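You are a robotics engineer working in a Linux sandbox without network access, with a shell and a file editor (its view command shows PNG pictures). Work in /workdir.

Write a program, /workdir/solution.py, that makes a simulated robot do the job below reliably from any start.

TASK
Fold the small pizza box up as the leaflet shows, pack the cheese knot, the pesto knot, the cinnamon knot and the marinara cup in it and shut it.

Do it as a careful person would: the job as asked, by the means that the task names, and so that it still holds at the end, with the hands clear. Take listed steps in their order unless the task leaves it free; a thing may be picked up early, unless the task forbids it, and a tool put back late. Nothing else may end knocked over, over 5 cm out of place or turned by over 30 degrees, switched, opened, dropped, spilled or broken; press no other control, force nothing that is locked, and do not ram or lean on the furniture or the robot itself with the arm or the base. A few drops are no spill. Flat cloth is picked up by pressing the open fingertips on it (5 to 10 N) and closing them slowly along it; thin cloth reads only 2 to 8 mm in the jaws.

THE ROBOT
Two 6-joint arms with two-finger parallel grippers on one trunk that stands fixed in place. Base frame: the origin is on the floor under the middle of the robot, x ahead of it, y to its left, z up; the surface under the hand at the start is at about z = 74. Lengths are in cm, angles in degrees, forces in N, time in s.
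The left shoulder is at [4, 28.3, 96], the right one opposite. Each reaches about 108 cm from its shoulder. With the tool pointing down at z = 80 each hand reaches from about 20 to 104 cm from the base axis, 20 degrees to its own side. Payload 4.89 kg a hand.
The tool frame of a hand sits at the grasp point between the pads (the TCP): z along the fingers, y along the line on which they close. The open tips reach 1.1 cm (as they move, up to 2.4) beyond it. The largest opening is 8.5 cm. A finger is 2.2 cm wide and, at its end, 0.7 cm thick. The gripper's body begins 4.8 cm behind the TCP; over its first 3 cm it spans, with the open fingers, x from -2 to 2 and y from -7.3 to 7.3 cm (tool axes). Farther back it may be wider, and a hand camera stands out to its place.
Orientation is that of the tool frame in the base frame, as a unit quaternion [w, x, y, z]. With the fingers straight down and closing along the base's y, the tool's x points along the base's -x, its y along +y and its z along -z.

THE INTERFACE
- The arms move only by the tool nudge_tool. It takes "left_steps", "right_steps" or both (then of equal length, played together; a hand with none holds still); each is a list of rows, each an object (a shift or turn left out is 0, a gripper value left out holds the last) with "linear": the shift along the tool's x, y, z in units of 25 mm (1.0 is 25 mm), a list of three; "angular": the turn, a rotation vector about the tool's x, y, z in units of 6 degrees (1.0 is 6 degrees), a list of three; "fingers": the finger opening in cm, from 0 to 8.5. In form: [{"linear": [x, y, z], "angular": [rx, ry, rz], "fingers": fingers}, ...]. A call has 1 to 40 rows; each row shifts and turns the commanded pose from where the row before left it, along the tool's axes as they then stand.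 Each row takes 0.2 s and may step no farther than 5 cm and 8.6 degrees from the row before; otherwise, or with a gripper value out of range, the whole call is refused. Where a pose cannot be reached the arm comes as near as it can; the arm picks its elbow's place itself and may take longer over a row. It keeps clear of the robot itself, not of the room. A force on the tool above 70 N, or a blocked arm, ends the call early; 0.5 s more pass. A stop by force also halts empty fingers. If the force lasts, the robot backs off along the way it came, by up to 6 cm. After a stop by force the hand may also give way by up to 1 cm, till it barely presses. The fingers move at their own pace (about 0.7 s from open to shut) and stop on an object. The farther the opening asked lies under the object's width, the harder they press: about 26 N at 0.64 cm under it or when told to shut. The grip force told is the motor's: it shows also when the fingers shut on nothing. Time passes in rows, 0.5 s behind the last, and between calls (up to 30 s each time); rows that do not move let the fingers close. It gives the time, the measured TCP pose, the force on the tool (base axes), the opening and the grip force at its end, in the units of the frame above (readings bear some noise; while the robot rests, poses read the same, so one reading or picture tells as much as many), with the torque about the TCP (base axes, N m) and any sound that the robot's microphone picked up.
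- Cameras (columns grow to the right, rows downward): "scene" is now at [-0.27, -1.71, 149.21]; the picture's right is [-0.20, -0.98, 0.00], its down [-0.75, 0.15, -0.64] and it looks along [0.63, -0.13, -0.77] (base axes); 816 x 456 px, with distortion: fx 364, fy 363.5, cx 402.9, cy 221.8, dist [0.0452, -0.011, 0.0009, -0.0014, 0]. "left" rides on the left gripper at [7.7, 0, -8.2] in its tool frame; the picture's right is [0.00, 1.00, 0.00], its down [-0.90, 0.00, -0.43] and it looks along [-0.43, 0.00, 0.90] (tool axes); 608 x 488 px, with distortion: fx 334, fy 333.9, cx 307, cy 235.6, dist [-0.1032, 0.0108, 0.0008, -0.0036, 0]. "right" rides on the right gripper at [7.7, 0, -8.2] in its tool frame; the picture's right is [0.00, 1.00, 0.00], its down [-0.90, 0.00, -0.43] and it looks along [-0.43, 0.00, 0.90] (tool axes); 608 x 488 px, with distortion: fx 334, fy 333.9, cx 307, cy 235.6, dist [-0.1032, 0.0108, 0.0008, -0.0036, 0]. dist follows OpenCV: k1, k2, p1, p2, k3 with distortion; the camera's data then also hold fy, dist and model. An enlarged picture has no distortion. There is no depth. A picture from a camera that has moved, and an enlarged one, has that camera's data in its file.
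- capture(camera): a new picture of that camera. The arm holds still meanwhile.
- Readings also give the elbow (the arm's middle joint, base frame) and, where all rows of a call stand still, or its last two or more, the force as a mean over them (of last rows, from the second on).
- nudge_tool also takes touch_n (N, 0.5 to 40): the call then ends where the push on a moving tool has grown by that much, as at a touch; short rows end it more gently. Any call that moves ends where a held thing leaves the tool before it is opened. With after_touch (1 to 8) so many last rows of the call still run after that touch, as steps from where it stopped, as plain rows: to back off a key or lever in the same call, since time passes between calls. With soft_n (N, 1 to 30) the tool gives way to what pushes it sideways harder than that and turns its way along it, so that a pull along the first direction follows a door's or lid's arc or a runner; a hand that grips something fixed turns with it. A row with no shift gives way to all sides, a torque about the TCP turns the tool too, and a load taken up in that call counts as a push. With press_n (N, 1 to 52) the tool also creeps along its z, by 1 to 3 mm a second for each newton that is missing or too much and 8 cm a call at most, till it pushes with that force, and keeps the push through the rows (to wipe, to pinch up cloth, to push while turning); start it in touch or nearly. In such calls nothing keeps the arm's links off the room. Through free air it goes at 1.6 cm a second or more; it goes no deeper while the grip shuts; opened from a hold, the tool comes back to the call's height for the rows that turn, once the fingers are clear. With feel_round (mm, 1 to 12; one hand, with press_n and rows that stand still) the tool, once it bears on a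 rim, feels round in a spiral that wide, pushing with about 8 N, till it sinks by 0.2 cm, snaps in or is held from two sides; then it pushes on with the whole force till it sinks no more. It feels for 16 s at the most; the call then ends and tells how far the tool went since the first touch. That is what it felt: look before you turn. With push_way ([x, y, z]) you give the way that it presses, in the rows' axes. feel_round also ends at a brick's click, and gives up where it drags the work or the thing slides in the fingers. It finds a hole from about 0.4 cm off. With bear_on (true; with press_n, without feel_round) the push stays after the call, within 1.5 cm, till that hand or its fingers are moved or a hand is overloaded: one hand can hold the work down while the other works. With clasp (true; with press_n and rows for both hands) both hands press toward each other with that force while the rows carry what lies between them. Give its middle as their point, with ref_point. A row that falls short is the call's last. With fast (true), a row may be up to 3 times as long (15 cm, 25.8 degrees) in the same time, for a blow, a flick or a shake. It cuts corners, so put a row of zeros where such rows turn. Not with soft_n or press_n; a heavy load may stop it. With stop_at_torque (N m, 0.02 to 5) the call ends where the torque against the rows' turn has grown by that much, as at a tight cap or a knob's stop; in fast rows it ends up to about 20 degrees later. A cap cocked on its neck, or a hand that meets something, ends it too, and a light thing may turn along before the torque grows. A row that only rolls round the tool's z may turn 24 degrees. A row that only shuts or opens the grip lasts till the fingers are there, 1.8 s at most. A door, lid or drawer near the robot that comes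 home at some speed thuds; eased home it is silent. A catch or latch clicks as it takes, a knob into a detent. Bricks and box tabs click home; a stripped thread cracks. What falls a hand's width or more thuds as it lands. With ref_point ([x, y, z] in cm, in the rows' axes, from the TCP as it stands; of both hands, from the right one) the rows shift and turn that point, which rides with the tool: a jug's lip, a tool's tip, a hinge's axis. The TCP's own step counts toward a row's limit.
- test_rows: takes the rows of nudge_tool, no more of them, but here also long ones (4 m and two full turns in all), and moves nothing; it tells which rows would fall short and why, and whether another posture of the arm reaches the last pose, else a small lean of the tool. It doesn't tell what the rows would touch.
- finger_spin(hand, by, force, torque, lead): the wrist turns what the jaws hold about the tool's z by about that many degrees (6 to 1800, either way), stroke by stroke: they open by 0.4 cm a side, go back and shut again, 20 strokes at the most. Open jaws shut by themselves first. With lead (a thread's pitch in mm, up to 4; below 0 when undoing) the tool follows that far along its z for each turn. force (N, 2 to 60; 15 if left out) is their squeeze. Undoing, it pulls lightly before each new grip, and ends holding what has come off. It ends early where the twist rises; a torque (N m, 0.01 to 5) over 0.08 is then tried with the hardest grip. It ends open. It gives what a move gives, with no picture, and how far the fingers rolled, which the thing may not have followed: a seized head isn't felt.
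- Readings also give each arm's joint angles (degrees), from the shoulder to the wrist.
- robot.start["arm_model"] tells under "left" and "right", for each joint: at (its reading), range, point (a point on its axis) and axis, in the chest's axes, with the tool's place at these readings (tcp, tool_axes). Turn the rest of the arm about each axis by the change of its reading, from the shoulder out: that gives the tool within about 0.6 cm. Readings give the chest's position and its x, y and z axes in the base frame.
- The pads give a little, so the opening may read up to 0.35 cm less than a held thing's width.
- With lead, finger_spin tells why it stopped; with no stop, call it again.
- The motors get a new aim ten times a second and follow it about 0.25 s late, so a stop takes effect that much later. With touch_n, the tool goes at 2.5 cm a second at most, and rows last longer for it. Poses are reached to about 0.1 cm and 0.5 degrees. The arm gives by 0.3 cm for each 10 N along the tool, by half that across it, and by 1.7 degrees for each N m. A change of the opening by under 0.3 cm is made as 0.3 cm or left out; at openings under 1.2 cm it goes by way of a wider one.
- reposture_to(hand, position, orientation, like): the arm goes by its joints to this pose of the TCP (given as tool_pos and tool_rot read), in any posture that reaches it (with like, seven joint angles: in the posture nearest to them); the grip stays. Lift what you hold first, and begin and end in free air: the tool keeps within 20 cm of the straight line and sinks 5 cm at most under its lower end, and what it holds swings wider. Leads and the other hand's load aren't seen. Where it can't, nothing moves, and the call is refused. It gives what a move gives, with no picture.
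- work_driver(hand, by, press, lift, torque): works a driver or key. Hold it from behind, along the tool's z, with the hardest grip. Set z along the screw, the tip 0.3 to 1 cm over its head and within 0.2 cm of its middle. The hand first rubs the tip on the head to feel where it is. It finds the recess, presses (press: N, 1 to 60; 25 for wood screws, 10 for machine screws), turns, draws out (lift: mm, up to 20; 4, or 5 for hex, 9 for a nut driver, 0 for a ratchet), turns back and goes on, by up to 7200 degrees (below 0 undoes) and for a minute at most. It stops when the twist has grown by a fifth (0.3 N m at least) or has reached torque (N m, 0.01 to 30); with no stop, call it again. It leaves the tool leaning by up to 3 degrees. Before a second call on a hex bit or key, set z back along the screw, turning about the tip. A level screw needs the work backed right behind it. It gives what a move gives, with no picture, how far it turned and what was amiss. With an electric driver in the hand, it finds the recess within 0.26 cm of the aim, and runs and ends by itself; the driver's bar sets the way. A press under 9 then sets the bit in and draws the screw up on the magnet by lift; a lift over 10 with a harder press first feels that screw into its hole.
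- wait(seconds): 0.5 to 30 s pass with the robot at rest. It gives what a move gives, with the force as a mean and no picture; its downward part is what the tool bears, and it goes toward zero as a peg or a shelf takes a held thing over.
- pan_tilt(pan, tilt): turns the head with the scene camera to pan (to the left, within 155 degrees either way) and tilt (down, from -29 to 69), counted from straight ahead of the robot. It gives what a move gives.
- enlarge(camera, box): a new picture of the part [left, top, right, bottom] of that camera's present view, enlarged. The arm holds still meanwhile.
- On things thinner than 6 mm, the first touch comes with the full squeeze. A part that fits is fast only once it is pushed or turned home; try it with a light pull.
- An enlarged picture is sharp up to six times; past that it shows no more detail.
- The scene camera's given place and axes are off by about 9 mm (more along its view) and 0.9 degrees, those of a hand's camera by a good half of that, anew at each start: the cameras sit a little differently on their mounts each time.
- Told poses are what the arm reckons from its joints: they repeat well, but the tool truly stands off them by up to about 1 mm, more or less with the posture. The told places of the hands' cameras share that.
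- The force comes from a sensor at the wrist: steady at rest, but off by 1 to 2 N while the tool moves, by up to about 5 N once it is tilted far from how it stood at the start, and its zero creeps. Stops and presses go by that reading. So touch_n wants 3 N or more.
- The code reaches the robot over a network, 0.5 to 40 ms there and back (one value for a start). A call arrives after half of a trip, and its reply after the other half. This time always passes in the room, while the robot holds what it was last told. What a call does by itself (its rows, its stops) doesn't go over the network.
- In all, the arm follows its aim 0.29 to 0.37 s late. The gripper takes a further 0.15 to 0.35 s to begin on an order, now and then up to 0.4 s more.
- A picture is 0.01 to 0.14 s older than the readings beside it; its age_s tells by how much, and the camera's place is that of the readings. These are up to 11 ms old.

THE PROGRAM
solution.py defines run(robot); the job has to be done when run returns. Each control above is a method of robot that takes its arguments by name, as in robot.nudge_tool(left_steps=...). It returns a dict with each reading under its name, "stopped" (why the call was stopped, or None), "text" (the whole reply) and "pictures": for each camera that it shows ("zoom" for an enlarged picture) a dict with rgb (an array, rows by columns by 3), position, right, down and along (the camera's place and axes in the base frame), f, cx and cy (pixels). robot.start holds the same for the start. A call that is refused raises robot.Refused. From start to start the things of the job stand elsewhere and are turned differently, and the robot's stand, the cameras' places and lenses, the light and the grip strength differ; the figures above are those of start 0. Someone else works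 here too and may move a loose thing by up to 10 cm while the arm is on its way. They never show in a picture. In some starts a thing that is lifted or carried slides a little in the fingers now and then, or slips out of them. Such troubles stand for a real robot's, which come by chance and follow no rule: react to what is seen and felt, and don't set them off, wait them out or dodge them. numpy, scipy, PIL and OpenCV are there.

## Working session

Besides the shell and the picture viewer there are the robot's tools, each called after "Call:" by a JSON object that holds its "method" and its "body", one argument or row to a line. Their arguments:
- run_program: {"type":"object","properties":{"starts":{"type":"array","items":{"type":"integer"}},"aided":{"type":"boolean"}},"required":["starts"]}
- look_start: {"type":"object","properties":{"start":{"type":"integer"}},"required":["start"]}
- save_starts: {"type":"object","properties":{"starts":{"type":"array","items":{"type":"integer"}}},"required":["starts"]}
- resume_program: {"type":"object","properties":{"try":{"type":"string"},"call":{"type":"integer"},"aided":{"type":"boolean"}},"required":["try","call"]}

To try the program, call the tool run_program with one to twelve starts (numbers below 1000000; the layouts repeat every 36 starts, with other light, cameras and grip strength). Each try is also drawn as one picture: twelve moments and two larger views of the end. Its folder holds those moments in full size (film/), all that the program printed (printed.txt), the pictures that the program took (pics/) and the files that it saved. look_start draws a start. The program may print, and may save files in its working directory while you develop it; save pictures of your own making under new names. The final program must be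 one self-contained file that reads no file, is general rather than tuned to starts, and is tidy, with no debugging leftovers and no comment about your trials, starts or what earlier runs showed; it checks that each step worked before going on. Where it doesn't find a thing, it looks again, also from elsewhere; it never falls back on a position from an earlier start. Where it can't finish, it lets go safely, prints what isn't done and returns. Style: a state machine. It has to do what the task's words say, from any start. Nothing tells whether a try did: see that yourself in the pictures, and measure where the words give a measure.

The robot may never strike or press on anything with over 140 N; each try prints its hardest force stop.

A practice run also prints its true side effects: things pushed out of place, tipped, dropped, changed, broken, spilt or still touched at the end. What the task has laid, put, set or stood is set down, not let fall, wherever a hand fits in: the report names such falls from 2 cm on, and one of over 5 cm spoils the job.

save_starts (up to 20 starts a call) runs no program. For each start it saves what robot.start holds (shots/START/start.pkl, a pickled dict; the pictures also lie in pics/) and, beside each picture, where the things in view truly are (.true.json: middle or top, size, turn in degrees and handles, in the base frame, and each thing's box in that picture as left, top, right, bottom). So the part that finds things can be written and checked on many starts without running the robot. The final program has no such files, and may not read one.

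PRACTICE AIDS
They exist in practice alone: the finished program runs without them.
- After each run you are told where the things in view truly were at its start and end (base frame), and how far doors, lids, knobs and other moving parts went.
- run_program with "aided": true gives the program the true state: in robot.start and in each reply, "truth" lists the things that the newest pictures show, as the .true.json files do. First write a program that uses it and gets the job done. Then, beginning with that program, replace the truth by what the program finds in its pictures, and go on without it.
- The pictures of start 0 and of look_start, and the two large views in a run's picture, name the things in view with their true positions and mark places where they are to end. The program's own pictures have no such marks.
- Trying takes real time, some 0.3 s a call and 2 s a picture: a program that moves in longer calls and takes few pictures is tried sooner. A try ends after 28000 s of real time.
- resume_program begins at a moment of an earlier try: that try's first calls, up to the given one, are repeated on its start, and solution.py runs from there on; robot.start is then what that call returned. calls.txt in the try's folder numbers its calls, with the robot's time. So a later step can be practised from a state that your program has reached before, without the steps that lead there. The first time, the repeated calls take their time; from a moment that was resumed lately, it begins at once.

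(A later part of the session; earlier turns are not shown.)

Call:
{"method": "run_program", "body": {
  "starts": [2,3,31,23,25,29],
  "aided": true
}}

```text
start 2: the program ran to its end; ended at 99 s after 47 calls; force stops 0; side effects: none; picture: runs/038_start2/film.png
truly, at the start (base frame, cm): small pizza box middle [48.3, -68.1, 74.1], turned -137.0 degrees; cheese knot middle [53.9, -9.1, 75.7], turned -138.0 degrees; small pizza box inside top [48.4, -68.2, 74.3], turned -137.0 degrees; pesto knot middle [47.7, -14.8, 75.7], turned -88.0 degrees; cinnamon knot middle [59.5, -15.4, 75.7], turned -38.0 degrees; marinara cup middle [53.3, -21.0, 75.7], turned -138.0 degrees; small pizza box front wall middle [40.0, -59.2, 74.1], turned to -0.0 degrees (shut 90.0, open 0.0); small pizza box wall top middle [38.0, -57.0, 74.1], turned to -0.0 degrees (shut 90.0, open 0.0); order tray middle [53.6, -15.1, 74.6], turned -138.0 degrees; small pizza box inner wall middle [36.1, -55.0, 74.1], turned to -0.0 degrees (shut 90.0, open 0.0); small pizza box left front ear middle [48.5, -51.2, 74.1], turned to -0.0 degrees (shut 90.0, open 0.0); small pizza box right front ear middle [31.4, -67.1, 74.1], turned to -0.0 degrees (shut 90.0, open 0.0); small pizza box left side middle [56.9, -60.2, 74.1], turned to 0.0 degrees (shut 90.0, open 0.0); small pizza box right side middle [39.7, -76.1, 74.1], turned to 0.0 degrees (shut 90.0, open 0.0); small pizza box back wall middle [56.6, -77.1, 74.1], turned to -0.0 degrees (shut 90.0, open 0.0); small pizza box left back ear middle [65.2, -69.1, 74.1], turned to 0.0 degrees (shut 90.0, open 0.0)
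truly, at the end (base frame, cm): small pizza box middle [48.3, -65.2, 74.2], turned -139.0 degrees; cheese knot middle [53.9, -9.1, 75.7], turned -138.0 degrees; small pizza box inside top [48.5, -65.4, 74.3], turned -139.0 degrees; pesto knot middle [47.7, -14.8, 75.7], turned -88.0 degrees; cinnamon knot middle [59.5, -15.4, 75.7], turned -38.0 degrees; marinara cup middle [53.3, -21.0, 75.7], turned -138.0 degrees; small pizza box back wall middle [56.4, -74.5, 74.2], turned to 0.0 degrees (shut 90.0, open 0.0); small pizza box left side middle [57.2, -57.6, 74.2], turned to 0.0 degrees (shut 90.0, open 0.0); small pizza box right side middle [39.5, -72.9, 74.2], turned to 0.0 degrees (shut 90.0, open 0.0); small pizza box left back ear middle [65.2, -66.8, 74.2], turned to 0.0 degrees (shut 90.0, open 0.0); small pizza box right back ear middle [47.5, -82.1, 74.2], turned to 0.0 degrees (shut 90.0, open 0.0); small pizza box front wall middle [40.3, -56.0, 74.2], turned to 0.0 degrees (shut 90.0, open 0.0); small pizza box wall top middle [38.4, -53.8, 74.2], turned to 0.0 degrees (shut 90.0, open 0.0); small pizza box lid middle [64.0, -83.3, 74.1], turned to -0.0 degrees (shut 90.0, open 0.0); small pizza box left front ear middle [49.2, -48.3, 74.2], turned to 0.0 degrees (shut 90.0, open 0.0); small pizza box right front ear middle [31.5, -63.6, 74.2], turned to 0.0 degrees (shut 90.0, open 0.0)
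truly, parts that move: small pizza box front wall turns from 90 (shut) to 0 (open) degrees: -0 at the start, -0 to -0 on the way, 0 at the end; small pizza box wall top turns from 90 (shut) to 0 (open) degrees: -0 at the start, -0 to -0 on the way, 0 at the end; small pizza box inner wall turns from 90 (shut) to 0 (open) degrees: -0 at the start, -0 to -0 on the way, -0 at the end; small pizza box left front ear turns from 90 (shut) to 0 (open) degrees: -0 at the start, -0 to -0 on the way, 0 at the end; small pizza box right front ear turns from 90 (shut) to 0 (open) degrees: -0 at the start, -0 to -0 on the way, 0 at the end; small pizza box left side turns from 90 (shut) to 0 (open) degrees: 0 at the start, 0 to 0 on the way, 0 at the end; small pizza box right side turns from 90 (shut) to 0 (open) degrees: 0 at the start, 0 to 0 on the way, 0 at the end; small pizza box back wall turns from 90 (shut) to 0 (open) degrees: -0 at the start, -0 to -0 on the way, 0 at the end

start 3: the program ran to its end; ended at 107 s after 48 calls; force stops 0; side effects: none; picture: runs/038_start3/film.png
truly, at the start (base frame, cm): small pizza box middle [47.9, -57.4, 74.1], turned 162.0 degrees; cheese knot middle [35.3, -8.4, 75.7], turned -98.0 degrees; small pizza box inside top [47.8, -57.5, 74.3], turned 162.0 degrees; pesto knot middle [34.1, -16.7, 75.7], turned -48.0 degrees; cinnamon knot middle [43.7, -9.6, 75.7], turned 2.0 degrees; marinara cup middle [42.5, -17.9, 75.7], turned -98.0 degrees; order tray middle [38.9, -13.2, 74.6], turned -98.0 degrees; small pizza box left side middle [59.0, -61.1, 74.1], turned to 0.0 degrees (shut 90.0, open 0.0); small pizza box front wall middle [51.8, -45.7, 74.1], turned to -0.0 degrees (shut 90.0, open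 0.0); small pizza box wall top middle [52.7, -43.0, 74.1], turned to -0.0 degrees (shut 90.0, open 0.0); small pizza box left front ear middle [62.9, -49.4, 74.1], turned to -0.0 degrees (shut 90.0, open 0.0); small pizza box inner wall middle [53.6, -40.3, 74.1], turned to -0.0 degrees (shut 90.0, open 0.0); small pizza box right side middle [36.8, -53.6, 74.1], turned to 0.0 degrees (shut 90.0, open 0.0); small pizza box back wall middle [44.0, -69.0, 74.1], turned to -0.0 degrees (shut 90.0, open 0.0); box leaflet middle [76.3, -48.5, 87.3], turned -96.0 degrees; small pizza box right front ear middle [40.7, -42.0, 74.1], turned to -0.0 degrees (shut 90.0, open 0.0)
truly, at the end (base frame, cm): small pizza box middle [47.7, -55.9, 74.2], turned 163.0 degrees; cheese knot middle [35.3, -8.4, 75.7], turned -98.0 degrees; small pizza box inside top [47.6, -56.1, 74.3], turned 163.0 degrees; pesto knot middle [34.1, -16.7, 75.7], turned -48.0 degrees; cinnamon knot middle [43.7, -9.6, 75.7], turned 2.0 degrees; marinara cup middle [42.5, -17.9, 75.7], turned -98.0 degrees; small pizza box back wall middle [44.1, -67.6, 74.2], turned to 0.0 degrees (shut 90.0, open 0.0); small pizza box right side middle [36.4, -52.5, 74.2], turned to 0.0 degrees (shut 90.0, open 0.0); small pizza box left side middle [58.9, -59.3, 74.2], turned to 0.0 degrees (shut 90.0, open 0.0); small pizza box right back ear middle [32.9, -64.2, 74.2], turned to 0.0 degrees (shut 90.0, open 0.0); small pizza box left back ear middle [55.3, -71.0, 74.2], turned to 0.0 degrees (shut 90.0, open 0.0); small pizza box front wall middle [51.2, -44.2, 74.2], turned to 0.0 degrees (shut 90.0, open 0.0); small pizza box wall top middle [52.0, -41.5, 74.2], turned to -0.0 degrees (shut 90.0, open 0.0);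 small pizza box right front ear middle [40.0, -40.8, 74.2], turned to 0.0 degrees (shut 90.0, open 0.0); small pizza box left front ear middle [62.4, -47.6, 74.2], turned to 0.0 degrees (shut 90.0, open 0.0); small pizza box lid middle [40.7, -78.8, 74.2], turned to -0.0 degrees (shut 90.0, open 0.0)
truly, parts that move: small pizza box left side turns from 90 (shut) to 0 (open) degrees: 0 at the start, 0 to 0 on the way, 0 at the end; small pizza box front wall turns from 90 (shut) to 0 (open) degrees: -0 at the start, -0 to -0 on the way, 0 at the end; small pizza box wall top turns from 90 (shut) to 0 (open) degrees: -0 at the start, -0 to -0 on the way, -0 at the end; small pizza box left front ear turns from 90 (shut) to 0 (open) degrees: -0 at the start, -0 to -0 on the way, 0 at the end; small pizza box inner wall turns from 90 (shut) to 0 (open) degrees: -0 at the start, -0 to -0 on the way, -0 at the end; small pizza box right side turns from 90 (shut) to 0 (open) degrees: 0 at the start, 0 to 0 on the way, 0 at the end; small pizza box back wall turns from 90 (shut) to 0 (open) degrees: -0 at the start, -0 to -0 on the way, 0 at the end; small pizza box right front ear turns from 90 (shut) to 0 (open) degrees: -0 at the start, -0 to -0 on the way, 0 at the end

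start 31: the program ran to its end; ended at 107 s after 49 calls; force stops 0; side effects: none; picture: runs/038_start31/film.png
truly, at the start (base frame, cm): small pizza box middle [39.2, -57.2, 74.1], turned 158.0 degrees; cheese knot middle [57.3, -19.5, 75.7], turned 101.0 degrees; small pizza box inside top [39.1, -57.4, 74.3], turned 158.0 degrees; pesto knot middle [55.8, -11.2, 75.7], turned 151.0 degrees; cinnamon knot middle [49.1, -21.1, 75.7], turned -159.0 degrees; marinara cup middle [47.5, -12.8, 75.7], turned 101.0 degrees; order tray middle [52.4, -16.1, 74.6], turned 101.0 degrees; small pizza box front wall middle [43.9, -45.9, 74.1], turned to -0.0 degrees (shut 90.0, open 0.0); small pizza box left side middle [50.0, -61.7, 74.1], turned to -0.0 degrees (shut 90.0, open 0.0); small pizza box wall top middle [45.0, -43.2, 74.1], turned to -0.0 degrees (shut 90.0, open 0.0); small pizza box left front ear middle [54.7, -50.3, 74.1], turned to -0.0 degrees (shut 90.0, open 0.0); small pizza box right side middle [28.4, -52.8, 74.1], turned to 0.0 degrees (shut 90.0, open 0.0); small pizza box inner wall middle [46.0, -40.6, 74.1], turned to 0.0 degrees (shut 90.0, open 0.0); small pizza box right front ear middle [33.0, -41.5, 74.1], turned to -0.0 degrees (shut 90.0, open 0.0); small pizza box back wall middle [34.6, -68.5, 74.1], turned to -0.0 degrees (shut 90.0, open 0.0); small pizza box left back ear middle [45.4, -72.9, 74.1], turned to 0.0 degrees (shut 90.0, open 0.0)
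truly, at the end (base frame, cm): small pizza box middle [38.8, -54.5, 74.2], turned 159.0 degrees; cheese knot middle [57.3, -19.5, 75.7], turned 101.0 degrees; small pizza box inside top [38.7, -54.7, 74.3], turned 159.0 degrees; pesto knot middle [55.8, -11.2, 75.7], turned 151.0 degrees; cinnamon knot middle [49.1, -21.1, 75.7], turned -159.0 degrees; marinara cup middle [47.5, -12.8, 75.7], turned 101.0 degrees; small pizza box back wall middle [34.4, -65.9, 74.2], turned to 0.0 degrees (shut 90.0, open 0.0); small pizza box right side middle [27.9, -50.3, 74.2], turned to 0.0 degrees (shut 90.0, open 0.0); small pizza box left side middle [49.8, -58.7, 74.2], turned to 0.0 degrees (shut 90.0, open 0.0); small pizza box right back ear middle [23.5, -61.7, 74.2], turned to 0.0 degrees (shut 90.0, open 0.0); small pizza box left back ear middle [45.4, -70.1, 74.2], turned to 0.0 degrees (shut 90.0, open 0.0); small pizza box front wall middle [43.2, -43.1, 74.2], turned to 0.0 degrees (shut 90.0, open 0.0); small pizza box wall top middle [44.2, -40.4, 74.2], turned to 0.0 degrees (shut 90.0, open 0.0); small pizza box right front ear middle [32.2, -38.9, 74.2], turned to 0.0 degrees (shut 90.0, open 0.0); small pizza box left front ear middle [54.1, -47.2, 74.2], turned to 0.0 degrees (shut 90.0, open 0.0); small pizza box lid middle [30.3, -76.9, 74.2], turned to -0.0 degrees (shut 90.0, open 0.0)
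truly, parts that move: small pizza box front wall turns from 90 (shut) to 0 (open) degrees: -0 at the start, -0 to -0 on the way, 0 at the end; small pizza box left side turns from 90 (shut) to 0 (open) degrees: -0 at the start, -0 to -0 on the way, 0 at the end; small pizza box wall top turns from 90 (shut) to 0 (open) degrees: -0 at the start, -0 to -0 on the way, 0 at the end; small pizza box left front ear turns from 90 (shut) to 0 (open) degrees: -0 at the start, -0 to -0 on the way, 0 at the end; small pizza box right side turns from 90 (shut) to 0 (open) degrees: 0 at the start, 0 to 0 on the way, 0 at the end; small pizza box inner wall turns from 90 (shut) to 0 (open) degrees: 0 at the start, 0 to 0 on the way, 0 at the end; small pizza box right front ear turns from 90 (shut) to 0 (open) degrees: -0 at the start, -0 to -0 on the way, 0 at the end; small pizza box back wall turns from 90 (shut) to 0 (open) degrees: -0 at the start, -0 to -0 on the way, 0 at the end

start 23: the program ran to its end; ended at 101 s after 47 calls; force stops 0; side effects: none; picture: runs/038_start23/film.png
truly, at the start (base frame, cm): small pizza box middle [68.5, -23.8, 74.1], turned 165.0 degrees; cheese knot middle [80.7, 19.2, 75.7], turned -139.0 degrees; small pizza box inside top [68.4, -24.0, 74.3], turned 165.0 degrees; pesto knot middle [74.4, 13.7, 75.7], turned -89.0 degrees; cinnamon knot middle [86.2, 12.9, 75.7], turned -39.0 degrees; marinara cup middle [79.9, 7.4, 75.7], turned -139.0 degrees; small pizza box right side middle [57.2, -20.8, 74.1], turned to 0.0 degrees (shut 90.0, open 0.0); small pizza box right back ear middle [54.0, -32.5, 74.1], turned to 0.0 degrees (shut 90.0, open 0.0); small pizza box back wall middle [65.3, -35.6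, 74.1], turned to -0.0 degrees (shut 90.0, open 0.0); order tray middle [80.3, 13.3, 74.6], turned -139.0 degrees; small pizza box right front ear middle [60.4, -9.0, 74.1], turned to -0.0 degrees (shut 90.0, open 0.0); small pizza box front wall middle [71.7, -12.0, 74.1], turned to -0.0 degrees (shut 90.0, open 0.0); small pizza box left side middle [79.8, -26.9, 74.1], turned to 0.0 degrees (shut 90.0, open 0.0); small pizza box right lid wing middle [51.8, -44.5, 74.1], turned to 0.0 degrees (shut 90.0, open 0.0); small pizza box left back ear middle [76.6, -38.7, 74.1], turned to 0.0 degrees (shut 90.0, open 0.0); small pizza box lid middle [62.2, -46.9, 74.1], turned to 0.0 degrees (shut 90.0, open 0.0)
truly, at the end (base frame, cm): small pizza box middle [68.3, -21.1, 74.2], turned 166.0 degrees; cheese knot middle [80.7, 19.2, 75.7], turned -139.0 degrees; small pizza box inside top [68.2, -21.2, 74.3], turned 166.0 degrees; pesto knot middle [74.4, 13.7, 75.7], turned -89.0 degrees; cinnamon knot middle [86.2, 12.9, 75.7], turned -39.0 degrees; marinara cup middle [79.9, 7.4, 75.7], turned -139.0 degrees; small pizza box back wall middle [65.3, -32.9, 74.1], turned to -0.0 degrees (shut 90.0, open 0.0); small pizza box right side middle [56.9, -18.3, 74.2], turned to 0.0 degrees (shut 90.0, open 0.0); small pizza box left side middle [79.7, -23.9, 74.2], turned to 0.0 degrees (shut 90.0, open 0.0); small pizza box right back ear middle [54.0, -30.1, 74.2], turned to 0.0 degrees (shut 90.0, open 0.0); small pizza box left back ear middle [76.7, -35.7, 74.2], turned to 0.0 degrees (shut 90.0, open 0.0); small pizza box front wall middle [71.2, -9.2, 74.2], turned to 0.0 degrees (shut 90.0, open 0.0); small pizza box wall top middle [71.9, -6.4, 74.2], turned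 to 0.0 degrees (shut 90.0, open 0.0); small pizza box right front ear middle [59.9, -6.4, 74.2], turned to 0.0 degrees (shut 90.0, open 0.0); small pizza box left front ear middle [82.6, -12.0, 74.2], turned to 0.0 degrees (shut 90.0, open 0.0); small pizza box lid middle [62.5, -44.3, 74.1], turned to -0.0 degrees (shut 90.0, open 0.0)
truly, parts that move: small pizza box right side turns from 90 (shut) to 0 (open) degrees: 0 at the start, 0 to 0 on the way, 0 at the end; small pizza box right back ear turns from 90 (shut) to 0 (open) degrees: 0 at the start, 0 to 0 on the way, 0 at the end; small pizza box back wall turns from 90 (shut) to 0 (open) degrees: -0 at the start, -0 to -0 on the way, -0 at the end; small pizza box right front ear turns from 90 (shut) to 0 (open) degrees: -0 at the start, -0 to -0 on the way, 0 at the end; small pizza box front wall turns from 90 (shut) to 0 (open) degrees: -0 at the start, -0 to -0 on the way, 0 at the end; small pizza box left side turns from 90 (shut) to 0 (open) degrees: 0 at the start, 0 to 0 on the way, 0 at the end; small pizza box right lid wing turns from 90 (shut) to 0 (open) degrees: 0 at the start, 0 to 0 on the way, 0 at the end; small pizza box left back ear turns from 90 (shut) to 0 (open) degrees: 0 at the start, 0 to 0 on the way, 0 at the end

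start 25: the program ran to its end; ended at 96 s after 44 calls; force stops 0; side effects: none; picture: runs/038_start25/film.png
truly, at the start (base frame, cm): small pizza box middle [81.5, -0.8, 74.1], turned -160.0 degrees; cheese knot middle [53.4, 21.1, 75.7], turned -11.0 degrees; small pizza box inside top [81.5, -1.0, 74.3], turned -160.0 degrees; pesto knot middle [61.7, 19.5, 75.7], turned 39.0 degrees; cinnamon knot middle [55.0, 29.3, 75.7], turned 89.0 degrees; marinara cup middle [63.2, 27.7, 75.7], turned -11.0 degrees; small pizza box right side middle [70.5, -4.8, 74.1], turned to 0.0 degrees (shut 90.0, open 0.0); small pizza box right back ear middle [74.7, -16.3, 74.1], turned to 0.0 degrees (shut 90.0, open 0.0); order tray middle [58.3, 24.4, 74.6], turned -11.0 degrees; small pizza box right front ear middle [66.3, 6.7, 74.1], turned to -0.0 degrees (shut 90.0, open 0.0); small pizza box right lid wing middle [79.7, -27.3, 74.1], turned to 0.0 degrees (shut 90.0, open 0.0); small pizza box back wall middle [85.7, -12.3, 74.1], turned to -0.0 degrees (shut 90.0, open 0.0); small pizza box front wall middle [77.2, 10.7, 74.1], turned to -0.0 degrees (shut 90.0, open 0.0); small pizza box wall top middle [76.3, 13.4, 74.1], turned to -0.0 degrees (shut 90.0, open 0.0)
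truly, at the end (base frame, cm): small pizza box middle [81.8, 1.7, 74.2], turned -161.0 degrees; cheese knot middle [53.4, 21.1, 75.7], turned -11.0 degrees; small pizza box inside top [81.8, 1.5, 74.3], turned -161.0 degrees; pesto knot middle [61.6, 19.5, 75.7], turned 39.0 degrees; cinnamon knot middle [55.0, 29.3, 75.7], turned 89.0 degrees; marinara cup middle [63.2, 27.8, 75.7], turned -11.0 degrees; small pizza box back wall middle [85.7, -9.9, 74.2], turned to -0.0 degrees (shut 90.0, open 0.0); small pizza box left side middle [92.9, 5.4, 74.2], turned to 0.0 degrees (shut 90.0, open 0.0); small pizza box right side middle [70.7, -2.0, 74.2], turned to 0.0 degrees (shut 90.0, open 0.0); small pizza box left back ear middle [96.7, -6.1, 74.2], turned to 0.0 degrees (shut 90.0, open 0.0); small pizza box right back ear middle [74.6, -13.6, 74.2], turned to 0.0 degrees (shut 90.0, open 0.0); small pizza box front wall middle [77.9, 13.3, 74.2], turned to 0.0 degrees (shut 90.0, open 0.0); small pizza box wall top middle [76.9, 16.0, 74.2], turned to 0.0 degrees (shut 90.0, open 0.0); small pizza box left front ear middle [89.0, 17.1, 74.2], turned to 0.2 degrees (shut 90.0, open 0.0); small pizza box right front ear middle [66.8, 9.6, 74.2], turned to 0.0 degrees (shut 90.0, open 0.0); small pizza box lid middle [89.4, -21.0, 74.1], turned to -0.0 degrees (shut 90.0, open 0.0)
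truly, parts that move: small pizza box right side turns from 90 (shut) to 0 (open) degrees: 0 at the start, 0 to 0 on the way, 0 at the end; small pizza box right back ear turns from 90 (shut) to 0 (open) degrees: 0 at the start, 0 to 0 on the way, 0 at the end; small pizza box right front ear turns from 90 (shut) to 0 (open) degrees: -0 at the start, -0 to -0 on the way, 0 at the end; small pizza box right lid wing turns from 90 (shut) to 0 (open) degrees: 0 at the start, 0 to 0 on the way, 0 at the end; small pizza box back wall turns from 90 (shut) to 0 (open) degrees: -0 at the start, -0 to -0 on the way, -0 at the end; small pizza box front wall turns from 90 (shut) to 0 (open) degrees: -0 at the start, -0 to -0 on the way, 0 at the end; small pizza box wall top turns from 90 (shut) to 0 (open) degrees: -0 at the start, -0 to -0 on the way, 0 at the end; small pizza box lid turns from 90 (shut) to 0 (open) degrees: 0 at the start, 0 to 0 on the way, -0 at the end

start 29: the program ran to its end; ended at 95 s after 46 calls; force stops 0; side effects: none; picture: runs/038_start29/film.png
truly, at the start (base frame, cm): small pizza box middle [86.1, -20.6, 74.1], turned 43.0 degrees; cheese knot middle [37.8, 20.0, 75.7], turned -51.0 degrees; small pizza box inside top [86.0, -20.5, 74.3], turned 43.0 degrees; pesto knot middle [43.1, 13.5, 75.7], turned -1.0 degrees; cinnamon knot middle [44.4, 25.3, 75.7], turned 49.0 degrees; marinara cup middle [49.6, 18.8, 75.7], turned -51.0 degrees; order tray middle [43.7, 19.4, 74.6], turned -51.0 degrees; small pizza box lid flap middle [62.1, 5.1, 74.1], turned to 0.0 degrees (shut 90.0, open 0.0); small pizza box left lid wing middle [61.7, -10.2, 74.1], turned to 0.0 degrees (shut 90.0, open 0.0); small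 pizza box left back ear middle [69.3, -19.7, 74.1], turned to 0.0 degrees (shut 90.0, open 0.0); small pizza box right lid wing middle [77.4, 4.4, 74.1], turned to 0.0 degrees (shut 90.0, open 0.0); small pizza box lid middle [69.8, -3.1, 74.1], turned to 0.0 degrees (shut 90.0, open 0.0); box leaflet middle [94.9, 14.5, 87.3], turned -36.0 degrees; small pizza box back wall middle [77.8, -11.7, 74.1], turned to -0.0 degrees (shut 90.0, open 0.0); small pizza box left side middle [77.5, -28.6, 74.1], turned to 0.0 degrees (shut 90.0, open 0.0)
truly, at the end (base frame, cm): small pizza box middle [86.5, -19.6, 74.2], turned 44.0 degrees; cheese knot middle [37.8, 20.0, 75.7], turned -51.0 degrees; small pizza box inside top [86.3, -19.5, 74.3], turned 44.0 degrees; pesto knot middle [43.1, 13.5, 75.7], turned -1.0 degrees; cinnamon knot middle [44.4, 25.3, 75.7], turned 49.0 degrees; marinara cup middle [49.6, 18.8, 75.7], turned -51.0 degrees; small pizza box back wall middle [78.0, -10.8, 74.2], turned to 0.0 degrees (shut 90.0, open 0.0); small pizza box right side middle [94.9, -11.5, 74.2], turned to 0.0 degrees (shut 90.0, open 0.0); small pizza box left side middle [78.0, -27.8, 74.2], turned to 0.0 degrees (shut 90.0, open 0.0); small pizza box right back ear middle [86.4, -2.7, 74.2], turned to 0.0 degrees (shut 90.0, open 0.0); small pizza box left back ear middle [69.6, -19.0, 74.2], turned to 0.0 degrees (shut 90.0, open 0.0); small pizza box front wall middle [95.0, -28.4, 74.2], turned to 0.0 degrees (shut 90.0, open 0.0); small pizza box lid middle [69.8, -2.4, 74.1], turned to -0.0 degrees (shut 90.0, open 0.0); small pizza box wall top middle [97.0, -30.5, 74.2], turned to -0.0 degrees (shut 90.0, open 0.0); small pizza box right front ear middle [103.4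, -20.3, 74.2], turned to 0.0 degrees (shut 90.0, open 0.0); small pizza box left front ear middle [86.6, -36.6, 74.2], turned to 0.0 degrees (shut 90.0, open 0.0)
truly, parts that move: small pizza box lid flap turns from 90 (shut) to 0 (open) degrees: 0 at the start, 0 to 0 on the way, 0 at the end; small pizza box left lid wing turns from 90 (shut) to 0 (open) degrees: 0 at the start, 0 to 0 on the way, 0 at the end; small pizza box left back ear turns from 90 (shut) to 0 (open) degrees: 0 at the start, 0 to 0 on the way, 0 at the end; small pizza box right lid wing turns from 90 (shut) to 0 (open) degrees: 0 at the start, 0 to 0 on the way, 0 at the end; small pizza box lid turns from 90 (shut) to 0 (open) degrees: 0 at the start, 0 to 0 on the way, -0 at the end; small pizza box back wall turns from 90 (shut) to 0 (open) degrees: -0 at the start, -0 to -0 on the way, 0 at the end; small pizza box left side turns from 90 (shut) to 0 (open) degrees: 0 at the start, 0 to 0 on the way, 0 at the end; small pizza box right back ear turns from 90 (shut) to 0 (open) degrees: 0 at the start, 0 to 0 on the way, 0 at the end
```

```bash
cd /workdir; ls; ls dev; wc -l dev/*.py; cat dev/lib.py; cat dev/kin.py
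```

```text
__pycache__
dev
pics
runs
shots
show_true.py
solution.py
start0
e1.py
e10.py
e2.py
e3.py
e4.py
e5.py
e6.py
e7.py
e8.py
e9.py
kin.py
last.sh
lib.py
log.txt
mk.sh
plan.py
rect.py
tk.py
tv.py
vis.py
   28 dev/e1.py
   38 dev/e10.py
   24 dev/e2.py
   23 dev/e3.py
   13 dev/e4.py
   32 dev/e5.py
   22 dev/e6.py
    7 dev/e7.py
    8 dev/e8.py
    4 dev/e9.py
   54 dev/kin.py
   66 dev/lib.py
  301 dev/plan.py
   20 dev/rect.py
    7 dev/tk.py
   17 dev/tv.py
   26 dev/vis.py
  690 total
import numpy as np, time
from scipy.spatial.transform import Rotation as Rot, Slerp
np.set_printoptions(precision=2,suppress=True,linewidth=200)
A=np.array
def unit(v):
    v=A(v,float); return v/np.linalg.norm(v)
def rot(axis,deg): return Rot.from_rotvec(unit(axis)*np.radians(deg)).as_matrix()
def q2R(q): return Rot.from_quat([q[1],q[2],q[3],q[0]]).as_matrix()
def R2q(R):
    q=Rot.from_matrix(R).as_quat(); return [q[3],q[0],q[1],q[2]]
def frame(z,y):
    z=unit(z); y=A(y,float); y=unit(y-z*(y@z)); return np.stack([np.cross(y,z),y,z],1)
_log=open('log.txt','w')
def print(*a):
    _log.write(' '.join(str(x) for x in a)+'\n'); _log.flush()
TIP=2.37
class Bot:
    def __init__(s,robot):
        s.r=robot; s.last=robot.start; s.T={}; s.n=0
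        s.cmd={h:s.meas(h) for h in('left','right')}
        s.take(robot.start)
    def meas(s,h): return A(s.last[h+'_tool_pos'],float),q2R(s.last[h+'_tool_rot'])
    def force(s,h): return A(s.last[h+'_force'],float)
    def take(s,r):
        if 'left_tool_pos' in r: s.last=r
        for t in r.get('truth') or []: s.T[t['name'].replace('small pizza box ','')]=t
        s.seen=[t['name'].replace('small pizza box ','') for t in r.get('truth') or []]
        return r
    def call(s,name,**k):
        s.n+=1
        return s.take(getattr(s.r,name)(**k))
    def box(s):
        b=s.T['small pizza box']; 
        return A([b['centre'][0],b['centre'][1],74.0]),rot([0,0,1],b['yaw'])
    def angles(s):
        b=s.T['small pizza box']
        return f"box {b['centre']} {b['yaw']} tilt {b.get('tilt')} | "+', '.join(f"{''.join(w[0] for w in n.split()).upper()}={s.T[n]['now']:.0f}" for n in sorted(s.seen) if 'now' in s.T[n])
    def rows(s,h,way,step=3.0,turn=6.0):
        p,R=s.cmd[h]; out=[]
        for w in way:
            p1,R1=A(w[0],float),w[1]; f=w[2] if len(w)>2 else None
            rv=Rot.from_matrix(R.T@R1).as_rotvec()
            n=max(1,int(np.ceil(max(np.linalg.norm(p1-p)/step,np.degrees(np.linalg.norm(rv))/turn)-1e-6)))
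            d=(p1-p)/n
            for i in range(n):
                row={'linear':[float(x) for x in R.T@d/2.5],'angular':[float(x) for x in np.degrees(rv)/n/6]}
                if f is not None: row['fingers']=float(f)
                out.append(row); R=R@Rot.from_rotvec(rv/n).as_matrix()
            p,R=p1,R1
        return out,(p,R)
    def go(s,left=None,right=None,step=3.0,turn=6.0,hold=0,tag='',**k):
        plan={h:s.rows(h,w,step,turn) for h,w in(('left',left),('right',right)) if w}
        n=max(len(v[0]) for v in plan.values())+hold
        for i in range(0,n,40):
            a={h+'_steps':(v[0]+[{}]*n)[i:min(n,i+40)] for h,v in plan.items()}
            r=s.call('nudge_tool',**a,**k)
            if r['stopped']: break
        for h,v in plan.items():
            s.cmd[h]=v[1]
            p,R=s.meas(h)
            e=p-v[1][0]; ea=np.degrees(Rot.from_matrix(v[1][1].T@R).magnitude())
            print(f"[{s.n}] t={r['clock']} {tag} {h} p={p} err={e} {ea:.1f}deg F={s.force(h)} op={r[h+'_opening']} gf={r[h+'_grasp_force']} {'STOP '+r['stopped'][:70] if r['stopped'] else ''}")
            if r['stopped'] or 'press_n' in k or 'soft_n' in k or 'touch_n' in k: s.cmd[h]=(p,R)
        extra=[l for l in r['text'].split('\n') if not l.startswith(('left_','right_','chest','head pan','clock','left joints','right joints','stopped in'))]
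        if extra: print('    ',extra)
        return r

UP=A([0,0,1.])
def dot(a,b): return (a*b).sum(-1)
class Arm:
    """Closed-form kinematics of one arm (elbow up) and its shape as a row of balls."""
    def __init__(s,hand,model,chest):
        P=A(model['point'])+A(chest); s.side=1 if hand=='left' else -1
        d=lambda i,j:float(np.linalg.norm(P[i]-P[j]))
        s.base=P[0]; s.upper=42.5; s.fore=d(3,4); s.off=13.4; s.link=10.0; s.tool=24.2
        s.lim=A(model['range'])[[0,1,3,4,5,6]]
    def plane(s,q1):
        c,n=np.cos(q1),np.sin(q1)
        return np.stack([c,-s.side*n,0*c],-1),np.stack([-n,-s.side*c,0*c],-1)
    def ik(s,p,R):
        z=R[...,2]; C=p-s.tool*z-s.base
        rho=np.maximum(np.hypot(C[...,0],C[...,1]),s.off+1e-3)
        q1=np.arctan2(-s.side*C[...,1],C[...,0])-np.arcsin(s.off/rho)
        u,v=s.plane(q1)
        e=np.arctan2(dot(z,u),-z[...,2])
        q5=np.arccos(np.clip(dot(z,v),-1,1))
        a=dot(C,u)-s.link*np.cos(e); h=C[...,2]-s.link*np.sin(e); D=np.hypot(a,h)
        q3=np.arccos(np.clip((D*D-s.upper**2-s.fore**2)/(2*s.upper*s.fore),-1,1))
        q2=np.arctan2(a,h)-np.arctan2(s.fore*np.sin(q3),s.upper+s.fore*np.cos(q3))
        w=u*np.cos(e)[...,None]+UP*np.sin(e)[...,None]
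        q6=np.arctan2(-s.side*dot(R[...,1],w),-dot(R[...,0],w))
        return np.degrees(np.stack([q1,q2,q3,e+q2+q3,q5,q6],-1)),s.upper+s.fore-D
    def fk(s,q):
        q1,q2,q3,q4,q5,q6=np.moveaxis(np.radians(q),-1,0)
        u,v=s.plane(q1); N=lambda x:x[...,None]
        E=s.base+s.upper*(u*N(np.sin(q2))+UP*N(np.cos(q2)))
        F=E+s.fore*(u*N(np.sin(q2+q3))+UP*N(np.cos(q2+q3)))
        e=q4-q2-q3; w=u*N(np.cos(e))+UP*N(np.sin(e)); dn=u*N(np.sin(e))-UP*N(np.cos(e))
        z=dn*N(np.sin(q5))+v*N(np.cos(q5))
        C=F+s.off*v+s.link*w
        t=np.cross(z,w)
        x=-w*N(np.cos(q6))+t*N(np.sin(q6))*s.side
        R=np.stack([x,np.cross(z,x),z],-1)
        return C+s.tool*z,R,(E,F,C,v,w)
    def balls(s,q):
        p,R,(E,F,C,v,w)=s.fk(q)
        hand=p[...,None,:]+np.einsum('...ij,kj->...ki',R,HAND[:,:3])
        rest=[C-5*w,C-10*w,C-13*w,F+6.5*v,F,F-2*v]+[F+(E-F)*k/6 for k in range(1,7)]+[E+7*v]+[E+13.8*v+(s.base-E)*k/5 for k in range(6)]
        return np.concatenate([hand,np.stack(rest,-2)],-2)
    def slack(s,p,R):
        q,reach=s.ik(p,R)
        lim=np.minimum(q-s.lim[:,0],s.lim[:,1]-q).min(-1)
        wrist=np.minimum(q[...,4],180-q[...,4])-20
        return q,np.minimum(reach,np.minimum(lim,wrist)/4)
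HAND=A([[0,0,1.3,1.1],[0,0,-.6,1.3],[0,1.2,-2.8,1.7],[0,-1.2,-2.8,1.7],[0,3,-5.2,2],[0,-3,-5.2,2],[0,4.3,-7.2,2.1],[0,-4.3,-7.2,2.1],
  [0,0,-8.5,3.8],[0,0,-12,4.3],[8.2,0,-9.2,2.2],[5.5,0,-11,1.5],[-5,0,-11,2.2],[0,0,-16.5,4.2],[0,0,-20.5,4.2],[0,0,-24,4.8],[0,0,-27,4.5]])
RAD=np.concatenate([HAND[:,3],[4.5,4.5,4.5,4.3,4.5,4.5],[4.2,4.2,4.4,4.8,5.5,6.5],[6.5],[6.5,5.5,5.5,5.5,5.5,7]])
def gap(a,b):
    d=np.linalg.norm(a[...,:,None,:]-b[...,None,:,:],axis=-1)-RAD[:,None]-RAD
    return d.min((-1,-2))
```

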